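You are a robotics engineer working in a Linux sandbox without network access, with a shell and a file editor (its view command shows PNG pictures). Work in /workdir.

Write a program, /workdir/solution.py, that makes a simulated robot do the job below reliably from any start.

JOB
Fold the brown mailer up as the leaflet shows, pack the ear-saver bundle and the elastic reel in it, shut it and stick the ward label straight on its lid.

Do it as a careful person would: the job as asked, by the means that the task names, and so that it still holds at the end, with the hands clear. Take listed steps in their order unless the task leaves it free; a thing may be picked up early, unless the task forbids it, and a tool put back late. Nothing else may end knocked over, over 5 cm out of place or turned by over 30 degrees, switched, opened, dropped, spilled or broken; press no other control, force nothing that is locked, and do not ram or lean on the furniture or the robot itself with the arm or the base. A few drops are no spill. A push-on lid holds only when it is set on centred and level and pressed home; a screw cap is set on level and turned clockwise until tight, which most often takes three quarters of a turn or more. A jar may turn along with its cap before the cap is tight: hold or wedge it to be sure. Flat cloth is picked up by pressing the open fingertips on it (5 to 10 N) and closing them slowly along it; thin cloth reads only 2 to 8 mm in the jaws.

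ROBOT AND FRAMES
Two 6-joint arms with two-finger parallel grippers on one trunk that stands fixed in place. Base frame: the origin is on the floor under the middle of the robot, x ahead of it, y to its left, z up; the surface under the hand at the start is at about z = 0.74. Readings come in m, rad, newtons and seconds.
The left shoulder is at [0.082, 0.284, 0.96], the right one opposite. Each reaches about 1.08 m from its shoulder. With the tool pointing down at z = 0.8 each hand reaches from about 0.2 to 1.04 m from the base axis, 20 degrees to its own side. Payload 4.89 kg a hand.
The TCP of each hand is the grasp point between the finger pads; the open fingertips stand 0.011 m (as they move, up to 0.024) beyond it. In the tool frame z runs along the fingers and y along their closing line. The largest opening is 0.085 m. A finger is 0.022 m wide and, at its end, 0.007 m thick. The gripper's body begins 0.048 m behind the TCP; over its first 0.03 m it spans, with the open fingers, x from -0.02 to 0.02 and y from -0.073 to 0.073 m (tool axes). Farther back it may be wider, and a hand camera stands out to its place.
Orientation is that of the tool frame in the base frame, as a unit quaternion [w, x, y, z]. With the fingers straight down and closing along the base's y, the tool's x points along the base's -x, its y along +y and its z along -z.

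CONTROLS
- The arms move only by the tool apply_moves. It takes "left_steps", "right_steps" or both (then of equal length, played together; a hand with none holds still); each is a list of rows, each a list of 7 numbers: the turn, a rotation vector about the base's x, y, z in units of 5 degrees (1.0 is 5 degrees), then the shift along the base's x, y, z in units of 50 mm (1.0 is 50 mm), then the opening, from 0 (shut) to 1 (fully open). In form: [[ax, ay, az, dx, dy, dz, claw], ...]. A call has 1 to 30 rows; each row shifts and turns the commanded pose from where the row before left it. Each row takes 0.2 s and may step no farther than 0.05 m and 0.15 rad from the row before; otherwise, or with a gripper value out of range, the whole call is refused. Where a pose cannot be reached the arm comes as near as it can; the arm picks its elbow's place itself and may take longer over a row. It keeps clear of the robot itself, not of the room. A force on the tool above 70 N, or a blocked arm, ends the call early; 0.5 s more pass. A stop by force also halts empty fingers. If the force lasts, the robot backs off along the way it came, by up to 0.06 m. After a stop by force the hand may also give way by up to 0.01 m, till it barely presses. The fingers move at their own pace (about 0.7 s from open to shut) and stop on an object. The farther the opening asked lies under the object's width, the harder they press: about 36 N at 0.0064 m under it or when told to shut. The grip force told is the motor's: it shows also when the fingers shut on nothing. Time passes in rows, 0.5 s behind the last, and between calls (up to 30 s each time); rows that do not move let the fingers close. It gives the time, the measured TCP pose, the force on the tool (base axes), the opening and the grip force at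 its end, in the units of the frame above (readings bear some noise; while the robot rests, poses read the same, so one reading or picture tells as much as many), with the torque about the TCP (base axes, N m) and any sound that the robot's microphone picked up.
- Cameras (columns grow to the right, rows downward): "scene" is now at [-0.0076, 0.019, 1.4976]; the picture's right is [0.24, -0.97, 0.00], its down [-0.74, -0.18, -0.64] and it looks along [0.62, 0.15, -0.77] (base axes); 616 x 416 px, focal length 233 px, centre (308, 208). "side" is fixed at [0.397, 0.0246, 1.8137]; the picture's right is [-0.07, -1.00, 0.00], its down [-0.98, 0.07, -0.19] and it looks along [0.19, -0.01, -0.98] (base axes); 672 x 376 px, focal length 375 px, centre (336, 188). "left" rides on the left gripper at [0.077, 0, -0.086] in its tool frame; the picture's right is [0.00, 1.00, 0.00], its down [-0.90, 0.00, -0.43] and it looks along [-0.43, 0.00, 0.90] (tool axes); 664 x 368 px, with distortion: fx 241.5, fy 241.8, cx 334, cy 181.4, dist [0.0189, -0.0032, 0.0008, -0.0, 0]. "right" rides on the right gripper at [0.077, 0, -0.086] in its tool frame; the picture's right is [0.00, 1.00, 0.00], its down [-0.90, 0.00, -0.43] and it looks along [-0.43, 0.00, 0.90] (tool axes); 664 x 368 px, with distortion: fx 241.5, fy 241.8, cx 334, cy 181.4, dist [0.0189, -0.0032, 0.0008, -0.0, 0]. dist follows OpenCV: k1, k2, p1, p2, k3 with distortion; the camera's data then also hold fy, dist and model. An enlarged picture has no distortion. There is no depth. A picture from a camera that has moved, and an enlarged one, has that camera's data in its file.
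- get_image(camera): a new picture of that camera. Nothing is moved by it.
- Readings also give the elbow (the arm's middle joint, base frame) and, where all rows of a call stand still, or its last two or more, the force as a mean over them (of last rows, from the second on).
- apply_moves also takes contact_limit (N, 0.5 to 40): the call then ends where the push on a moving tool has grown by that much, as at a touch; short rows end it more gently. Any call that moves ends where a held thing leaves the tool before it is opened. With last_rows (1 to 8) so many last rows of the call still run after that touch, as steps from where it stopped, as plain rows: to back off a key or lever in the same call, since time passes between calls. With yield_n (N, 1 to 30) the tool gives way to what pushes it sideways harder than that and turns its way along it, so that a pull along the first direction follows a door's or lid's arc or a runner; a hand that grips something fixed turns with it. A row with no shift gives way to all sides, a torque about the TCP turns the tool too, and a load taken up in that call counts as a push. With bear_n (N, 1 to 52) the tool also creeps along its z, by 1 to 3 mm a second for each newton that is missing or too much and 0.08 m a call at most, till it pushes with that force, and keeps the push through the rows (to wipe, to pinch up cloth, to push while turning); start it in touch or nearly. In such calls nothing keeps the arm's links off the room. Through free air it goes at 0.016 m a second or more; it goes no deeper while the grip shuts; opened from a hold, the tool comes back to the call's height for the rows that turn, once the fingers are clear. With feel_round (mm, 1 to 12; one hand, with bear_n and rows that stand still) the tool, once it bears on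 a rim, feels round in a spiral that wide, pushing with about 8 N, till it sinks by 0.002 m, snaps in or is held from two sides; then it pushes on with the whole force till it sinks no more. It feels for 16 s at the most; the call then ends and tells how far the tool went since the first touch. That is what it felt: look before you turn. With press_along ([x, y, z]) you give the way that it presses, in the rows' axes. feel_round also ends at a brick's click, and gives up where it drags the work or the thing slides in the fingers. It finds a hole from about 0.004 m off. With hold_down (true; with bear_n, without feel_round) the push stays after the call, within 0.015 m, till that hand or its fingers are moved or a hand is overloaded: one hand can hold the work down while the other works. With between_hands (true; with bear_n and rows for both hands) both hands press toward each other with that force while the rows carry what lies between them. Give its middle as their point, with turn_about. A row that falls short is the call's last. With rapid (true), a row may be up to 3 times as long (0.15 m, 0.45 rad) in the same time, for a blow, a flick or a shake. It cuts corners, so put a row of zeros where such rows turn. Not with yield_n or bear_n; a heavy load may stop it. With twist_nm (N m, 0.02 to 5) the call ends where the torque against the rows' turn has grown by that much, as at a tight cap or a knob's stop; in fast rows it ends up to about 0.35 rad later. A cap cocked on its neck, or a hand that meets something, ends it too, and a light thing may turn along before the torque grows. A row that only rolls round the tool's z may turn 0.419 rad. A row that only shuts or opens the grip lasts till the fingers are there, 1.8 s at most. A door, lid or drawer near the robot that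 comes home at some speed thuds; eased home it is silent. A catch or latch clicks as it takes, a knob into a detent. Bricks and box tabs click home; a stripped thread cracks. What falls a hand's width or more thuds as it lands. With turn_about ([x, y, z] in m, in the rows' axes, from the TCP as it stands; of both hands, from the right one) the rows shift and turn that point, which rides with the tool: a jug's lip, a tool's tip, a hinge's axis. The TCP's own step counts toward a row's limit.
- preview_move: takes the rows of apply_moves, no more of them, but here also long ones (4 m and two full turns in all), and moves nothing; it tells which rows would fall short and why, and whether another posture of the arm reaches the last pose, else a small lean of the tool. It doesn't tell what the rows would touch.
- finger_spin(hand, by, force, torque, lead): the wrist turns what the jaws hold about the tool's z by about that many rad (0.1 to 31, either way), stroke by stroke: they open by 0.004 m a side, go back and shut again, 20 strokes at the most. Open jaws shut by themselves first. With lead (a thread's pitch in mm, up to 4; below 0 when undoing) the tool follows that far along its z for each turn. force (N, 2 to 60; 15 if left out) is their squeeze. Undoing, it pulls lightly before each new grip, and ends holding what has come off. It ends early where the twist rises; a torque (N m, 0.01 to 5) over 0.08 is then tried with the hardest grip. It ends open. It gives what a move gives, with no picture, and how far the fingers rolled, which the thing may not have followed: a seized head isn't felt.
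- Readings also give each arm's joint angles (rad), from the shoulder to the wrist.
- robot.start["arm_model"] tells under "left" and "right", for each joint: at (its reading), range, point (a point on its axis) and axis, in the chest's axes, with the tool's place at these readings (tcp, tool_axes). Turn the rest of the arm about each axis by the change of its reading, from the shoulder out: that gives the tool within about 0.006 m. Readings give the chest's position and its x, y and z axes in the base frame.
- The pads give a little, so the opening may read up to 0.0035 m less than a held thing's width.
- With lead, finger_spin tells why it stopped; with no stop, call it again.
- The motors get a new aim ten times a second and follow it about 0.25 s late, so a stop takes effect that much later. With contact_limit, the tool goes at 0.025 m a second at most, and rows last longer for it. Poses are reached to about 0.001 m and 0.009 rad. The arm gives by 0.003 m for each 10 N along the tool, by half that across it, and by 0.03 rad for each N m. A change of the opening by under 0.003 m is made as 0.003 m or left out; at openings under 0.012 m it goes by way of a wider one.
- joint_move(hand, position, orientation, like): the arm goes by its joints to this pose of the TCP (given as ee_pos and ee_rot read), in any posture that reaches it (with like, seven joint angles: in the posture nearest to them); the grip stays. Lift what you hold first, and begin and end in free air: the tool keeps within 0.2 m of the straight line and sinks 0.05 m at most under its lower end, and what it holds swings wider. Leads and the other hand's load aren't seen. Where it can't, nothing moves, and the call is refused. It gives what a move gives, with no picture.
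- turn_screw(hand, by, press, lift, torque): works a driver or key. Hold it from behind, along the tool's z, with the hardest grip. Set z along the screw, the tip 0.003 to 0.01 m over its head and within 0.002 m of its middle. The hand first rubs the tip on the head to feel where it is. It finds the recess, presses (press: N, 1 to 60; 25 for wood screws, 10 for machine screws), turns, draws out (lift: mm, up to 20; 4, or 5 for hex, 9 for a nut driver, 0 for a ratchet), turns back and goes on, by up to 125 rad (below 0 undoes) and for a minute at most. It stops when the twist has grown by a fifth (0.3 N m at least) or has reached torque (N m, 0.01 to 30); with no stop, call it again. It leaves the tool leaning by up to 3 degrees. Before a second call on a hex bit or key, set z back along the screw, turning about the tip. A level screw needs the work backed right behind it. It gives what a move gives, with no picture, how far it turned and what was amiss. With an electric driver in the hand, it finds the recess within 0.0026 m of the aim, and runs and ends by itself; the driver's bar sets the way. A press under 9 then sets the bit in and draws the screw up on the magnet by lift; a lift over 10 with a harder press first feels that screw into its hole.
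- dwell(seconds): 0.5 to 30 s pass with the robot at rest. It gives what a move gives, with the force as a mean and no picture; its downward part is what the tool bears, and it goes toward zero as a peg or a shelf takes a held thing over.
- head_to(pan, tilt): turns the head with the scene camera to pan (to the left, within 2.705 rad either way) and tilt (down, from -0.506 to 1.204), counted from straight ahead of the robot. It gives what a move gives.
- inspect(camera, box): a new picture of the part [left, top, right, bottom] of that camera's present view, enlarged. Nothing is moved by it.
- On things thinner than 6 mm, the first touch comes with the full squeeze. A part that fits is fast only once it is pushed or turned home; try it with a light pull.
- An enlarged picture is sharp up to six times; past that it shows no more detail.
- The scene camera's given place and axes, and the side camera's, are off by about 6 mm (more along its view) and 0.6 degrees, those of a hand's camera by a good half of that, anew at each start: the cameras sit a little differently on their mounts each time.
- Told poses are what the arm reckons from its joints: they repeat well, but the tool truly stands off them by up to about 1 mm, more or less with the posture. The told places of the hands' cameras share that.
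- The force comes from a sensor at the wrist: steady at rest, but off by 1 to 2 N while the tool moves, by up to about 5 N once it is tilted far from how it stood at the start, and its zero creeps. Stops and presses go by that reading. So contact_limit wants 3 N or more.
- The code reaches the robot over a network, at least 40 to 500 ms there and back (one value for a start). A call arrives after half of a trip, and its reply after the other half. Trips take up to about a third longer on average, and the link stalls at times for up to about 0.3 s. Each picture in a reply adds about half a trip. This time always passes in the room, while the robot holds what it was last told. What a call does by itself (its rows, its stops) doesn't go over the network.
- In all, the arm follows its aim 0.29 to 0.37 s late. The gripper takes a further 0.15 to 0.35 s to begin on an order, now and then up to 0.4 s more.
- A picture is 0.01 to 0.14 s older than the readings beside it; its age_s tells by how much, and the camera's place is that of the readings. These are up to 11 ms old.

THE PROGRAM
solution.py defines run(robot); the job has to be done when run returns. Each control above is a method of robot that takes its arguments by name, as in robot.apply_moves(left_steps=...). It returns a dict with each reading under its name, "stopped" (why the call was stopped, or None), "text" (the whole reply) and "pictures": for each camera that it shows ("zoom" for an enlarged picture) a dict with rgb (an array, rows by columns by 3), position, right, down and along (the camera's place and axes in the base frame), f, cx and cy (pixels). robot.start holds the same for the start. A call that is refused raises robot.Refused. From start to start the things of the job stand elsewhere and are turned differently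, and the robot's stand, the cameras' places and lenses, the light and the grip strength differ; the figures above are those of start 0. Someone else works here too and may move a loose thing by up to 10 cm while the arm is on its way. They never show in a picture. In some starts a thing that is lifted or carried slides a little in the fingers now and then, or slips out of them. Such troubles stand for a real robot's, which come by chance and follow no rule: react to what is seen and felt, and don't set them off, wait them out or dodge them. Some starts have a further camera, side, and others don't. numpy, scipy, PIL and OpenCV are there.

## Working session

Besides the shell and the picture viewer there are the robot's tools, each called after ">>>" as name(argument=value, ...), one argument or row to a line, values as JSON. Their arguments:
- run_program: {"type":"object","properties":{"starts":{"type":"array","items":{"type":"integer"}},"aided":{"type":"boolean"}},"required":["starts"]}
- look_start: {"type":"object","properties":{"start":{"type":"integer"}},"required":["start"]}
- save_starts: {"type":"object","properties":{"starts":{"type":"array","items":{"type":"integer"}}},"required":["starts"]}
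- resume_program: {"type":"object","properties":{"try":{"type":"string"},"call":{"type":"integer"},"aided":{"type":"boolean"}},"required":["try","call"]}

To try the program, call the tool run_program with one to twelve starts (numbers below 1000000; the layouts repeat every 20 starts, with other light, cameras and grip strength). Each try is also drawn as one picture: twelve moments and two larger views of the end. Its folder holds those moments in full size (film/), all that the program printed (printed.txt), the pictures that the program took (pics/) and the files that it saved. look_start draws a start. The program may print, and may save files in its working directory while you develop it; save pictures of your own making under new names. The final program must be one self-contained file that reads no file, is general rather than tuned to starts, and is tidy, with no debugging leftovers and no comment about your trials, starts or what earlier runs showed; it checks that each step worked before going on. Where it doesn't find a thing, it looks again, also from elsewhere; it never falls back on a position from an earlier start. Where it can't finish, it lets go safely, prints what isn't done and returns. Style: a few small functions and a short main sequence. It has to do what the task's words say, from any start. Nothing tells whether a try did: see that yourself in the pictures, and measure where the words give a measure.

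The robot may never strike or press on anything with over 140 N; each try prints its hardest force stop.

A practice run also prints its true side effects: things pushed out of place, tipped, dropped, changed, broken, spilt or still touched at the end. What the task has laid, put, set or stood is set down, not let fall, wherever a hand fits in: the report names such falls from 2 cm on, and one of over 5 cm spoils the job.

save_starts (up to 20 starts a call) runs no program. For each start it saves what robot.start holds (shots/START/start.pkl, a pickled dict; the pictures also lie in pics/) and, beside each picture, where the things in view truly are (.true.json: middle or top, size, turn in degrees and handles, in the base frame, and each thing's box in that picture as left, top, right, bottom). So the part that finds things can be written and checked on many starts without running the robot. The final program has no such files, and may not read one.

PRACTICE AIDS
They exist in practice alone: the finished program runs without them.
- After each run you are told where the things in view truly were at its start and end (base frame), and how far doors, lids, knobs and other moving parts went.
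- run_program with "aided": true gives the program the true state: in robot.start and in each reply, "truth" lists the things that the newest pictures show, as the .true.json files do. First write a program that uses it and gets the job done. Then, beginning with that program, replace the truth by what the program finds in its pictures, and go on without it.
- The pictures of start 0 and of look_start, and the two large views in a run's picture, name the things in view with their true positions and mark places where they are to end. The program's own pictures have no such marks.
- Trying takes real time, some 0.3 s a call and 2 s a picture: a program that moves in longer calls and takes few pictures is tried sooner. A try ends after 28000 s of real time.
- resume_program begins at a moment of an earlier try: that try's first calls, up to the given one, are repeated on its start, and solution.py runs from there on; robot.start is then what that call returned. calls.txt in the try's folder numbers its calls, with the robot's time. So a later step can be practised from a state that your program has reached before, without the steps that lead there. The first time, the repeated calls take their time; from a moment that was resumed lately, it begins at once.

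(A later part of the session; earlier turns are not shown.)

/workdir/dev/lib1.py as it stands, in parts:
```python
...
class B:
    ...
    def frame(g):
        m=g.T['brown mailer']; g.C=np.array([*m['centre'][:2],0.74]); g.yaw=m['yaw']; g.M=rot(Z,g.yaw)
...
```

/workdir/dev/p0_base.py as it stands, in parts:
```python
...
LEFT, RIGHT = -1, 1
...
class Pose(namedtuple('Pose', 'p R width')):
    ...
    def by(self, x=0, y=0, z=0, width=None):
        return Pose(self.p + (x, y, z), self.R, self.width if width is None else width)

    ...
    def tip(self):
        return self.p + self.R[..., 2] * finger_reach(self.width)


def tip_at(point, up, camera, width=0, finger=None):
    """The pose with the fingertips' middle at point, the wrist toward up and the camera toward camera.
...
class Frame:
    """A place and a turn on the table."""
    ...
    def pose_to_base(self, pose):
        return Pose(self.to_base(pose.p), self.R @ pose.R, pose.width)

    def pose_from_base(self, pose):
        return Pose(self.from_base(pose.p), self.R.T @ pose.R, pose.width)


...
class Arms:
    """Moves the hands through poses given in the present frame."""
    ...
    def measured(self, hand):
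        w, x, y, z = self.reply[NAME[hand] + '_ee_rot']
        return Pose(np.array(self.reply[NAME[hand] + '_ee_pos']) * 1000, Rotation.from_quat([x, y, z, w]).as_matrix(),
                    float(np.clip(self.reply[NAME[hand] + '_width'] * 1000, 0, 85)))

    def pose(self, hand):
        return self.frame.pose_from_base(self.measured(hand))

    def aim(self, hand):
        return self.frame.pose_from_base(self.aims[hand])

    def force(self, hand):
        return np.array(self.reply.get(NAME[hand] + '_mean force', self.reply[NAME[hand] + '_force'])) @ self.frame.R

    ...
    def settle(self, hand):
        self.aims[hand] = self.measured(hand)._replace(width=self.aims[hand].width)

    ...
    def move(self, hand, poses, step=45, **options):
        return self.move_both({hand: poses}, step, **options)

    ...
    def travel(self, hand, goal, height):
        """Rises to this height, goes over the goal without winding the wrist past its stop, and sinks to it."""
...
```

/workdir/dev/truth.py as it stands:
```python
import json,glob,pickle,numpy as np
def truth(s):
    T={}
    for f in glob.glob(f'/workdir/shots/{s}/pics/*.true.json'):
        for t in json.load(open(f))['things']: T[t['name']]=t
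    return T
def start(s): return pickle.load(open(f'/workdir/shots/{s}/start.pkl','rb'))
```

```bash
cd /workdir; cat dev/g1.py dev/g2.py dev/g4.py; cat dev/mk dev/lg dev/lq dev/sheet.py
```

```text
def carry(g,s,name,w0,grip,axis,place,up,cam,wr):
    for h in(250,110,60,60):
        g.snap('h%s%d'%(name[:3],h) if h<250 else '',cam=H[s] if h<250 else 'side'); t=g.T[name]; c=(np.array(t['centre'])-g.C)@g.M*1e3; g.p(h,c)
        d=np.array([*cs(t['yaw']-g.yaw),0]) if axis else np.array(cam,float); d=d*np.sign(d@cam)
        wi=t['size'][1]*1e3
        a=g.at((c[0],c[1],grip),Z,d,wi); a=(a[0],a[1],w0)
        g.air(s,([g.up(g.cmd[s],250,w0)] if h==250 else [])+[g.up(a,h)])
    g.mv(s,[a],20); g.play({s:[(a[0],a[1],wi-8)]*3}); g.st('grip',s)
    b=g.at(place,up,cam,wi); b=(b[0],b[1],wi-8)
    g.air(s,[g.up(g.cmd[s],260),g.by(g.up(b,260),(0,-25,0)),g.by(g.up(b,110),(0,-15,0)),g.by(b,(0,0,25))]); g.st('over',s)
    g.mv(s,[b],8); g.st('down',s); g.play({s:[g.by(b,(0,0,0),wr)]*2}); g.air(s,[g.by(b,(0,0,60),wr),g.by(b,(0,-25,130),wr)])
    g.look('p'+name[:3],(0,0,30),0.15); g.p(name,np.round((np.array(g.T[name]['centre'])-g.C)@g.M*1e3),g.T[name]['yaw']-g.yaw,g.T[name]['tilt'])
def pack(g):
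    unpinch(g,-1); g.air(1,[g.at((130,0,150),Z,FR,30),g.at((280,-60,200),Z,FR,30)]); g.look('p0',(0,0,30),0.2); g.frame()
    carry(g,-1,'ear-saver bundle',60,10,True,(0,-25,19),lean(0,6),(-1,0,0),35)
    carry(g,-1,'elastic reel',80,5,False,(0,22,8),lean(0,-6),FR,64)
def pinch_wall(g,s,x):
    P=lambda z,w:g.at((x,-56.5,z),lean(s*14,-4),(s,0,0),w)
    g.air(s,[g.by(P(150,22),(0,-30,0)),P(85,22),P(36,22)]); g.play({s:[P(36,3),P(36,0),P(36,0)]}); g.mv(s,[g.by(g.cmd[s],(0,0,-6))],4); g.st('pinch',s)
def wing(g,s):
    up=lean(s*55); cam=(s,0,0)
    def P(x,y,w): return g.pad((s*(x+6.3),y,121),up,cam,w,-Y_)
    def A(b,gap=0):
        c,k=cs(b); return P(92+38*c+1.5*k,56.5-38*k+1.5*c+6.5+gap,0)
    g.air(s,[g.by(A(0),(s*70,-60,60)),g.by(A(0),(s*55,22,15)),A(0,20)])
    g.mv(s,[A(b) for b in(0,12,25,38,52,66,80)],10); g.st('w80',s)
    g.play({s:[P(100,26,w) for w in(12,24,36,46,46)]})
    g.play({s:[P(x,y,y2-y) for x,y,y2 in((92,26,72),(85,27,70),(78,28,68),(72,31,66),(67,35,63),(63,40,61),(61,46,60),(60,50,59),(60,53,57),(60,54,56),(60,54,56))]}); g.st('w180',s)
def unwing(g,s):
    a=g.cmd[s]; g.play({s:[g.by(a,(0,-w/2+8,0),w) for w in(16,30,44)]+[g.by(a,(s*20,-16,8),48),g.by(a,(s*45,-16,20),48)]}); g.air(s,[g.by(a,(s*90,-40,50),0)])
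def wings(g):
    g.frame(); g.air(-1,[g.at((-200,-60,200),lean(-30),(-1,-1,0))]); pinch_wall(g,1,0); wing(g,-1); unpinch(g,1); wing(g,1); g.note(g.r.dwell(seconds=8)); g.look('w',(0,30,100),0.2)
    unwing(g,-1); g.look('w1',(0,30,100),0.2)
def vee(g,s,a,f,s1=36,slack=0,t=0):
    ca,ka=cs(a); cf,kf=cs(a+f); corner=np.array([56.5-109.5*ka,63+109.5*ca])
    p1=corner+s1*np.array([-kf,cf])+1.5*np.array([cf,kf]); ct,kt=cs(t); e=np.array([ct,kt]); n=np.array([ca,ka])
    w=((corner-p1)@n+1.5)/(e@n)+slack
    return g.pad((0,*p1),lean(s*8,-t),(s,0,0),w,-Y_)
def tuck(g,s=-1):
    def P(y,z,w): return g.pad((0,y,z),lean(s*8),(s,0,0),w,-Y_)
    def A(f,gap=0):
        c,k=cs(f); return P(56.5-40*k+1.5*c+6.5+gap,172.5+40*c+1.5*k+1.5,0)
    g.air(s,[g.at((s*150,0,270),lean(s*20),(s,0,0)),g.by(A(0,20),(0,0,50)),A(0,20)])
    g.mv(s,[A(f) for f in(0,12,25,38,52,66,78)],10); g.st('t80',s)
    g.play({s:[P(23,184,w) for w in(12,24,36,48,48)]})
    g.mv(s,[vee(g,s,0,f,slack=k) for f,k in((88,10),(98,7),(106,4),(112,0))],6); g.st('t112',s); g.look('t',(0,30,100),0.2)
def shut(g,s=-1):
    unwing(g,-s); g.look('s0',(0,30,100),0.2)
    a=g.at((-s*109,5,66),lean(-s*14),(-s,0,0)); g.air(-s,[g.by(a,(-s*40,-20,50)),g.by(a,(0,0,8))]); g.mv(-s,[g.by(a,(0,0,-9))],5); g.st('hold',-s)
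    for As in((8,16,24),(32,40),(48,55),(61,66)):
        g.mv(s,[vee(g,s,a,np.interp(a,(0,50),(112,117)),t=np.interp(a,(20,66),(0,15))) for a in As],10); g.st('a%d'%a if 0 else 'a%d'%As[-1],s)
    g.look('s1',(0,0,80),0.15)
    b=g.cmd[s]; g.air(s,[g.by(b,(0,-6,8),b[2]+10),g.by(b,(0,-5,50),b[2]+10)]); g.look('s2',(0,0,80),0.15)
    P=lambda y,z:g.at((0,y,z),lean(s*8),(s,0,0))
    g.air(s,[P(-10,150),P(-10,125)]); g.mv(s,[P(-25,95),P(-35,75),P(-36,66),P(-36,60)],8); g.st('home',s)
    g.note(g.r.dwell(seconds=5)); g.air(s,[P(-36,100),g.at((s*150,-60,160),Z,(s,0,0))]); g.look('s3',(0,0,60),0.15)
    g.release(-s,150); g.note(g.r.dwell(seconds=5)); g.look('s4',(0,0,60),0.15)
def run(robot):
    stages(robot,B,[('sideR',None),('pack',pack),('wings',wings),('tuck',tuck),('shut',shut)])
def home(g,s=-1):
    g.look('',(0,0,60),0.15); g.frame(); P=lambda y,z:g.at((0,y,z),Z,FR)
    g.air(s,[P(-38,130),P(-38,84)])
    for z in(70,66,63,60,57): g.mv(s,[P(-38,z)],5); g.st('z%d'%z,s)
    g.air(s,[P(-38,100),g.at((-200,-60,180),Z,FR)]); g.note(g.r.dwell(seconds=10)); g.look('h',(0,0,60),0.15)
def lab(g,tag):
    t=g.T['ward label']; g.p(tag,'label',np.round((np.array(t['centre'])-g.C)@g.M*1e3),t['yaw']-g.yaw,t['tilt'],t['foot_top_z'],'ward label' in g.seen)
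def fetch(g,s=1):
    C,M=g.C,g.M; t=g.T['ward label']; g.C=np.array([*t['centre'][:2],0.74]); g.M=rot(Z,t['yaw'])
    up=lean(0,-60); P=lambda y,z,w:g.at((0,y,z),up,(s,0,0),w)
    g.air(s,[g.up(g.cmd[s],200),g.at((0,-90,170),Z,(s,0,0),24),P(-90,130,24)]); g.snap('l0',cam=H[s])
    g.air(s,[P(-55,77,24)]); g.snap('l1',cam=H[s]); g.mv(s,[P(-20,75.5,24)],8); g.st('in',s)
    g.play({s:[P(-20,75.5,w) for w in(12,0,0,0)]}); g.st('grip',s); g.snap('l2',cam=H[s]); g.look('l3',(0,0,75),0.1); lab(g,'grip')
    for y,z in((-24,84),(-30,95),(-40,115),(-60,150)):
        g.mv(s,[P(y,z,0)],6); g.st('pull',s); g.snap('l4_%03d'%z,cam=H[s]); lab(g,z)
    g.look('l5',(0,-30,130),0.1); g.C,g.M=C,M
def run(robot):
    stages(robot,B,[('shut',None),('home',home),('fetch',fetch)])
def lab(g,tag,s=1):
    g.snap('',g.T['ward label']['centre'],0.05); t=g.T['ward label']; p,R=g.pose(s); f=lambda v:' '.join('%.1f'%a for a in v)
    
    g.p(tag,'F',f((g.F(s)-g.F0)@g.M),'w%.1f'%(g.last[H[s]+'_width']*1e3),'label',f((np.array(t['centre'])-g.C)@g.M*1e3),t['tilt'],t['foot_top_z'],t['yaw']-g.yaw,t['size'])

def zoom(g,n): r=g.r.inspect(camera='right',box=[190,70,480,260]); Image.fromarray(r['pictures']['zoom']['rgb']).save('z%s.png'%n)
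def fetch(g,s=1):
    g.air(s,[g.at((300,-100,200),Z,(s,0,0),24)]); g.snap('',[.8,-.29,.8],0.1)
    t=g.T['ward label']; g.C=np.array([*t['centre'][:2],0.74]); g.yaw=t['yaw']; g.M=rot(Z,t['yaw'])
    def P(a,d,w,dy=0,dz=0,x=0):
        c,k=cs(a); return g.at((x,-11.5-d*c+dy,75.5+d*k+dz),(0,-c,k),(s,0,0),w)
    g.air(s,[g.at((0,-90,170),Z,(s,0,0),24),P(24,9,24,-50,30,27),P(24,9,24,-30,-3,27)]); g.mv(s,[P(24,9,24,0,-3,27)],8); g.F0=g.F(s); g.play({s:[P(24,9,w,x=27) for w in(12,0,0,0)]}); lab(g,'grip')
    g.mv(s,[P(a,9,0,x=27) for a in(45,60)],4)
    for k in(6,15,25,35,50,65,80): g.mv(s,[P(60,9,0,k*.3,k,27-k*.4)],4); lab(g,k)
    zoom(g,'a'); g.mv(s,[P(30,9,0,-20,100,0)],10); lab(g,'free'); zoom(g,'b')
def stick(g,s=1):
    g.look('',(0,0,60),0.5); g.frame()
    def P(a,w,dy=0,dz=0):
        c,k=cs(a); return g.at((27+12,-11.5-9*c+dy,63+6.5*c+dz+1),(0,-c,k),(s,0,0),w)
    g.air(s,[P(30,0,-10,90)],30); lab(g,'over'); g.look('y0',(0,0,80),0.12)
    for dz in(50,35,22,12,5,0): g.mv(s,[P(30,0,dz*.1,dz)],5); lab(g,dz)
    zoom(g,'c')
    a=g.at((4,14,62),lean(-20,0),FR); g.air(-s,[g.by(a,(-40,0,70)),g.by(a,(0,0,12))]); g.mv(-s,[g.by(a,(0,0,-3))],5); g.st('press',-s); lab(g,'pr'); g.look('y1',(0,0,66),0.1)
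    b=g.cmd[s]; g.play({s:[(b[0]+b[1][:,1]*np.sign(b[1][2,1])*w/2e3,b[1],w) for w in(8,16,16)]}); lab(g,'open'); b=g.cmd[s]
    g.mv(s,[g.by(b,(0,-30,8))],5); lab(g,'out'); g.air(s,[g.by(b,(80,-90,90))]); g.release(-s,120); g.air(-s,[g.at((-200,-60,180),Z,FR)]); lab(g,'left'); g.look('y2',(0,0,66),0.1)
def run(robot):
    stages(robot,B,[('home',None),('fetch',fetch),('stick',stick)])
#!/bin/bash
cd /workdir/dev; cat "$@" > ../solution.py
#!/bin/bash
# print logs of run number $1 (default last)
cd /workdir/runs; n=${1:-$(ls | sed 's/_.*//' | sort -n | tail -1)}; n=$(printf %03d $((10#$n)))
for d in ${n}_*; do echo "## $d"; grep -a -E "${2:-.}" $d/log.txt | sed -E "s/ e\[[^]]*\]//; s/ (liw|lwt|llw|rlw|riw|rwt|tf|row|low|rbe|lbe|lfe|rfe)=-?1\b//g" | cut -c1-260; done
#!/bin/bash
/workdir/dev/lg "$@" | sed -E 's/ (lbe|lfe|rbe|rfe|liw|riw|low|row|lwt|rwt|bw|fw)=(8[5-9]|9[0-5])\b//g'
import sys,glob,os
from PIL import Image,ImageDraw
def last(): return sorted(glob.glob('/workdir/runs/*'),key=lambda d:int(os.path.basename(d).split('_')[0]))[-1]
a=sys.argv[1:]
d=last()
if a and a[0].startswith('@'): q=(a.pop(0)[1:]+':*').split(':'); d=glob.glob('/workdir/runs/'+q[0].zfill(3)+'_start'+q[1])[0]
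cols=3;w=600
if a and a[0].isdigit(): cols=int(a.pop(0))
if a and a[0].isdigit(): w=int(a.pop(0))
fs=[f for p in (a or ['*']) for f in sorted(glob.glob(f'{d}/{p}.png')) if not f.endswith('film.png')]
ims=[Image.open(f).convert('RGB') for f in fs]
if ims:
    ims=[i.resize((w,i.height*w//i.width),Image.LANCZOS) for i in ims]
    h=max(i.height for i in ims)
    W=Image.new('RGB',(w*min(cols,len(ims)),h*((len(ims)+cols-1)//cols)))
    for k,(i,f) in enumerate(zip(ims,fs)):
        ImageDraw.Draw(i).text((3,3),os.path.basename(f),fill=(255,255,0)); W.paste(i,(w*(k%cols),h*(k//cols)))
    W.save('/tmp/a.png')
print(d)
```

```bash
cd /workdir; cat dev/lay.py | head -40; python dev/lay.py 2>&1 | tail -30; cat dev/x3.py | head -40; ls runs/040_start22 runs/039_start174 | head -50
```

```text
import sys; sys.path.insert(0,'/workdir/dev')
from truth import *
import cv2
from PIL import Image
def top(c,s,x0=0.1,x1=1.3,y0=-0.95,y1=0.65,z=0.74):
    X,Y=np.meshgrid(np.arange(x1,x0,-1/s),np.arange(y1,y0,-1/s),indexing='ij')
    P=np.stack([X,Y,X*0+z],-1)-c['position']; d=P@np.array(c['along'])
    u=c['cx']+c['f']*(P@np.array(c['right']))/d; v=c['cy']+c['f']*(P@np.array(c['down']))/d
    return cv2.remap(c['rgb'],u.astype('f'),v.astype('f'),cv2.INTER_LINEAR)
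if __name__=='__main__':
  out=[];S=220
  for s in range(20):
    st=start(s); a=top(st['pictures']['side'],S); b=top(st['pictures']['scene'],S)
    m=a.sum(2)==0; a[m]=b[m]; T=truth(s)
    px=lambda p:(int((0.65-p[1])*S),int((1.3-p[0])*S))
    for n in('leaflet','label feeder','ear-saver bundle','elastic reel','brown mailer'):
        if n not in T: continue
        t=T[n]; c,k=np.cos(np.radians(t['yaw'])),np.sin(np.radians(t['yaw'])); w,h=t['size'][0]/2,t['size'][1]/2
        cv2.polylines(a,[np.array([px((t['centre'][0]+c*i*w-k*j*h,t['centre'][1]+k*i*w+c*j*h)) for i,j in((1,1),(1,-1),(-1,-1),(-1,1))])],True,(255,0,0))
    for x in np.arange(0.2,1.3,0.2):
        for y in np.arange(-0.8,0.65,0.2): cv2.circle(a,px((x,y)),2 if abs(y)<.01 and abs(x-.6)<.01 else 1,(0,0,255),-1)
    cv2.putText(a,str(s),(3,18),0,0.7,(255,255,0),2); out.append(a)
  Image.fromarray(np.vstack([np.hstack(out[i:i+5]) for i in range(0,20,5)])).save('/tmp/a.png')
FR=(0,-1,0)
def vec(g,v): return list(map(float,g.M@unit(v)))
def need(g,k,lo,hi=999,at=(0,0,30)):
    for cam in('side','scene'):
        if k not in g.seen: g.snap('',g.W(*at),0.06,cam)
    a=g.T[k]['now']; g.p(k,a,'' if k in g.seen else 'unseen')
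    if k in g.seen and not lo<=a<=hi: raise Exception(f'{k} {a}')
def notch(g,s,hy,a,dz=0,back=0):
    r=hy+119.3-3.8+6.5+back; c,k=cs(a); up=np.array([0,k,c])
    return g.at(np.array([0,hy-r*c,1.5+r*k])+up*(dz-1.5),up,(s,0,0))
def wedge(g,s,force=10.5):
    N=lambda *a,**k:notch(g,s,56.5,*a,**k); b=-2
    g.air(s,[g.up(g.cmd[s],60,0),N(0,60,10),N(0,7,10)]); F0=g.F(s)
    g.mv(s,[N(0,-1.5,10),N(0,-1.5,9.9),N(0,-1.5,3),N(0,-1.5,b)],4)
    f=-(g.F(s)-F0)@g.M[:,1]; b-=(force-f)/3.3; g.mv(s,[N(0,-1.5,b)],4); g.st('in',s)
    g.play({s:[N(a,-1.5,b-1.5*min(1,a/20)) for a in np.arange(1,38,2)]}); g.st('top',s)
    g.mv(s,[N(a,-1.5,b-1) for a in(30,23,16)],20); g.air(s,[N(16,0,15),g.by(N(16,0,15),(0,-25,10))],20)
def heave(g,s,base,wall,x=50,d=20,gap=0,w=60):
    c,k=cs(base); cw,kw=cs(wall); ct,kt=cs(np.clip(88-wall,0,25)); up=np.array([0,-kt,ct]); nf=np.array([0,ct,kt])
    r=62.8-(d if wall>88 else 0)
    p=np.array([s*x,56.5-113*c-r*cw-1.5*kw,1.5+113*k+r*kw-1.5*cw])-up*d*(wall<=88)-nf*gap
    if p[2]<2.5: p=p+up*(2.5-p[2])/ct
    return g.pad(p,up,(s,0,0),w,-Y_)
def scoop(g,s):
    P=lambda u,z=1.8:g.pad((s*50,-119.3+u,z),lean(0,-25),(s,0,0),60,-Y_)
    g.air(s,[P(-25,40),P(-9,10)]); F0=g.F(s); g.mv(s,[P(-8),P(0)],5)
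    for u in(3,5.5,8,11):
        g.mv(s,[P(u)],5); f=-(g.F(s)-F0)@g.M[:,1]
        if f>4: break
    u-=f/2.7; a0=max(1,(2.75+u/.466)/3.07); d0=np.clip(u/.42,0,20); pre=5.5 if f>4 else 0; g.p('u %.1f %.1f'%(u,f))
    Hv=lambda a:heave(g,s,a,a,d=np.interp(a,(20,38),(d0,20)),gap=-np.interp(a,(20,38),(pre/2.7,0)))
    g.mv(s,[Hv(a) for a in(a0,a0+2,13,20,29,38,48,58)],12); g.st(58,s); need(g,'back wall',35)
def first(g,s=1):
    g.frame(); g.press(-s,(-s*55,100,3),lean(-s*22,5),FR,n=32)
    wedge(g,s); g.look('a1',(0,0,0),0.2); scoop(g,s)
    g.mv(s,[heave(g,s,a,a) for a in(46,34,22,12)],30)
    g.release(-s,70)
    def P(a,dz=0):
        c,k=cs(a); return g.at((-s*28,56.5-52*c+11+1.5*k,5.2+52*k+dz),lean(-s*20,-5),FR)
    g.air(-s,[P(50,10),P(40)]); g.mv(-s,[P(a) for a in(30,20,12)],8)
runs/039_start174:
calls.txt
ck_fetch.pkl
ck_stick.pkl
film
film.png
log.txt
pics
printed.txt
solution.py
y0.png
y1.png
y2.png
za.png
zb.png
zc.png

runs/040_start22:
calls.txt
film
film.png
pics
printed.txt
solution.py
views.pkl
```

View /workdir/start0/pics/000_side.png

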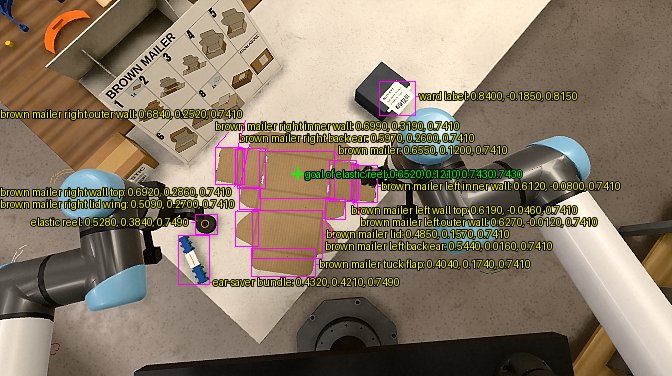

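View /tmp/a.png

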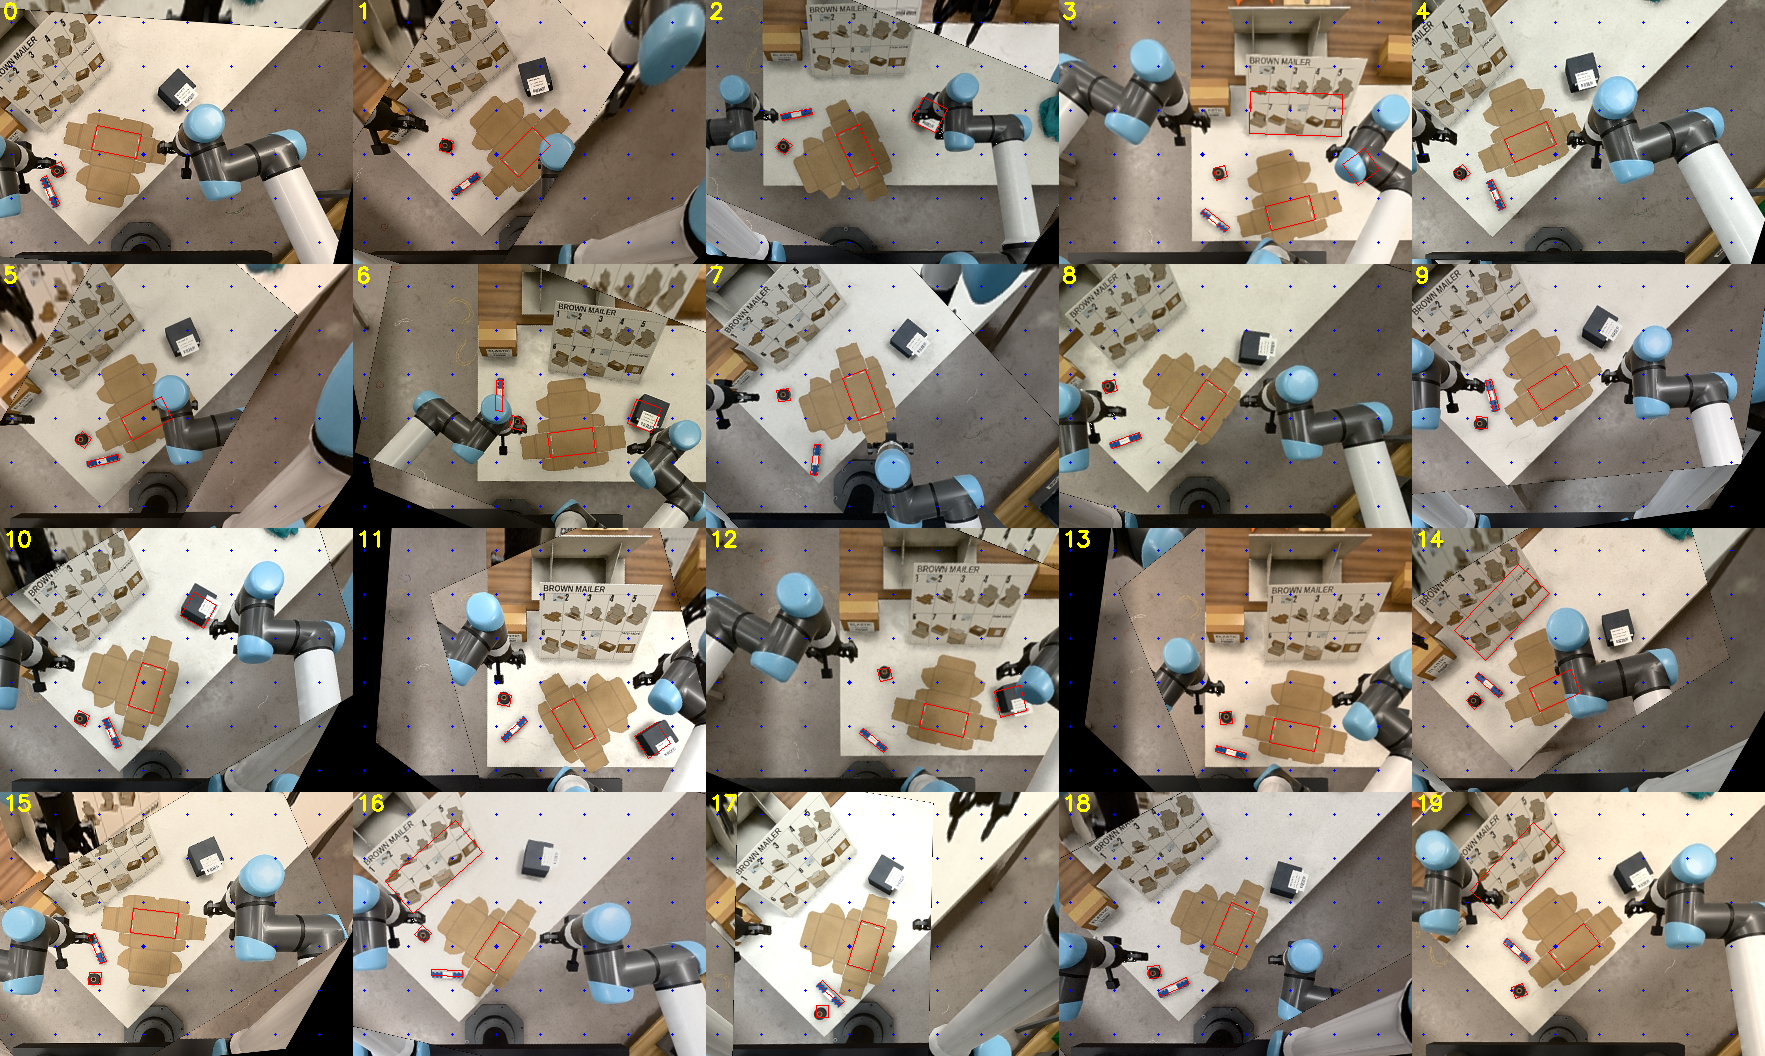

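```bash
cd /workdir; cat dev/truth.py; python - <<'E'
import sys; sys.path.insert(0,'/workdir/dev')
from truth import *
for s in range(20):
    T=truth(s); st=start(s)
    f=lambda n:('%4.0f %4.0f %4.0f'%(T[n]['centre'][0]*1e3,T[n]['centre'][1]*1e3,T[n].get('yaw',0))) if n in T else '      -       '
    print('%2d'%s,'|'.join(f(n) for n in('brown mailer','leaflet','ward label','ear-saver bundle','elastic reel')),np.round(np.array(st['left_ee_pos'])*1e3).astype(int),np.round(np.array(st['right_ee_pos'])*1e3).astype(int))
print([ (k) for k in T if 'mailer' not in k])
E
```

```text
import json,glob,pickle,numpy as np
def truth(s):
    T={}
    for f in glob.glob(f'/workdir/shots/{s}/pics/*.true.json'):
        for t in json.load(open(f))['things']: T[t['name']]=t
    return T
def start(s): return pickle.load(open(f'/workdir/shots/{s}/start.pkl','rb'))
 0  655  120   78|      -       | 840 -185  -45| 432  421   24| 528  384  -62 [ 514  358 1024] [ 550 -109 1065]
 1  607 -133  -45|      -       | 874 -198  -75| 463  137  -53| 637  224  166 [ 626  154 1062] [ 519 -298  982]
 2  617  -36   25|      -       | 732 -345 -116| 781  238  101| 634  296  -39 [ 677  334 1010] [ 671 -275 1034]
 3  332 -404  -76| 782 -427  -92| 501 -752  -54| 300  -61 -128| 514  -84  -74 [ 559  -40 1059] [ 483 -552 1006]
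 4  655  111  -67|      -       | 894 -133  -76| 416  267 -156| 516  424  -49 [580 391 988] [ 550 -106 1042]
 5  598  -18  -62|      -       | 895 -205  -66| 405  177  -76| 499  270  144 [ 566  338 1052] [ 612 -159 1006]
 6  487 -344  -83|      -       | 564 -657 -111| 702  -15   -1| 577  -93   73 [ 469  -71 1048] [ 400 -552 1064]
 7  704  -59   20|      -       | 916 -299  -39| 410  151   -7| 704  297 -171 [ 688  328 1008] [ 532 -176 1027]
 8  658   -7  -36|      -       | 892 -279   -8| 498  345  109| 743  418  103 [ 587  315 1051] [ 612 -181 1070]
 9  737    6  -57|      -       | 976 -242  -31| 705  285   14| 579  334   -4 [ 666  285 1000] [ 695 -238 1000]
10  573  -20  -17|      -       | 901 -295  -30| 369  138   25| 434  276   69 [ 583  241 1037] [ 698 -323 1011]
11  409 -354 -150|      -       | 295 -737  -57| 382  -84  -46| 520  -39  -13 [ 555  -79 1025] [ 491 -567 1021]
12  424 -432 -103|      -       | 466 -745  -76| 333 -112   51| 635 -163  -76 [ 559  -27 1070] [ 514 -593 1039]
13  359 -420 -101|      -       | 363 -816 -101| 278 -131   75| 436 -109 -175 [471 -58 989] [ 415 -537 1054]
14  561   -1  -65| 918  241  -44| 782 -295  -75| 587  301   50| 515  365  -49 [ 655  430 1009] [ 536 -162 1084]
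15  704  -53   83|      -       | 937 -301  -67| 589  207 -157| 453  218   -2 [ 591  195 1010] [ 662 -295 1086]
16  596   -5  -34| 960  281  -49| 968 -222  -10| 477  223   88| 654  331   51 [ 661  310 1018] [ 593 -184 1050]
17  600  -79  -17|      -       | 881 -221  -31| 386   80   46| 302  121 -177 [ 630  239 1066] [ 645 -332 1041]
18  679 -145  -23|      -       | 880 -427  -16| 413  127  115| 483  216   97 [ 537  160 1053] [ 529 -361 1019]
19  592  -87  -51| 941  170  -43| 859 -359  -59| 576  174 -131| 395  162  111 [ 666  229 1031] [ 633 -290 1043]
['ear-saver bundle', 'elastic reel', 'ward label', 'leaflet', 'small stock carton']
```

```bash
cd /workdir; cat > dev/x4.py <<'E'
import os
def run(robot):
    S=int(os.getcwd().split('start')[-1].split('_')[0]); V=S//20; log=open('log.txt','w')
    np.set_printoptions(precision=1,suppress=True)
    a=Arms(robot)
    def T():
        r=robot.get_image(camera='side'); t=[t for t in r['truth'] if t['name']=='brown mailer'][0]
        return np.array([t['centre'][0]*1e3,t['centre'][1]*1e3,t['yaw']])
    mode,N,w={1:('b',10,85),2:('b',18,85),3:('p',12,85),4:('p',22,85)}[V]
    h=RIGHT; pl=T(); a.frame=Frame(*pl,740); P=tip_at((0,20,3),Z,-Y,w)
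    a.travel(h,P.by(z=10),200); F0=a.force(h)
    a.move(h,[P.by(z=-N/2.4)],5); print('F',a.force(h)-F0,file=log)
    for d,step in(((0,0,-40),12),((-30,80,0),12),((30,-60,40),25)):
        goal=pl+d; ways=[a.frame.pose_from_base(Frame(*(pl+np.array(d)*t),740).pose_to_base(P.by(z=-N/2.4 if mode=='p' else a.aim(h).tip[2]-3))) for t in np.linspace(0,1,13 if step<20 else 7)[1:]]
        if mode=='b': a.move(h,ways,step,bear_n=N); a.settle(h)
        else: a.move(h,ways,step)
        n=T(); print(mode,N,d,'got',n-pl,'F',a.force(h)-F0,'w',a.measured(h).width,a.pose(h).tip,a.reply['stopped'],file=log); pl=goal
E
dev/mk p0_base.py x4.py
```

```text
(no output)
```

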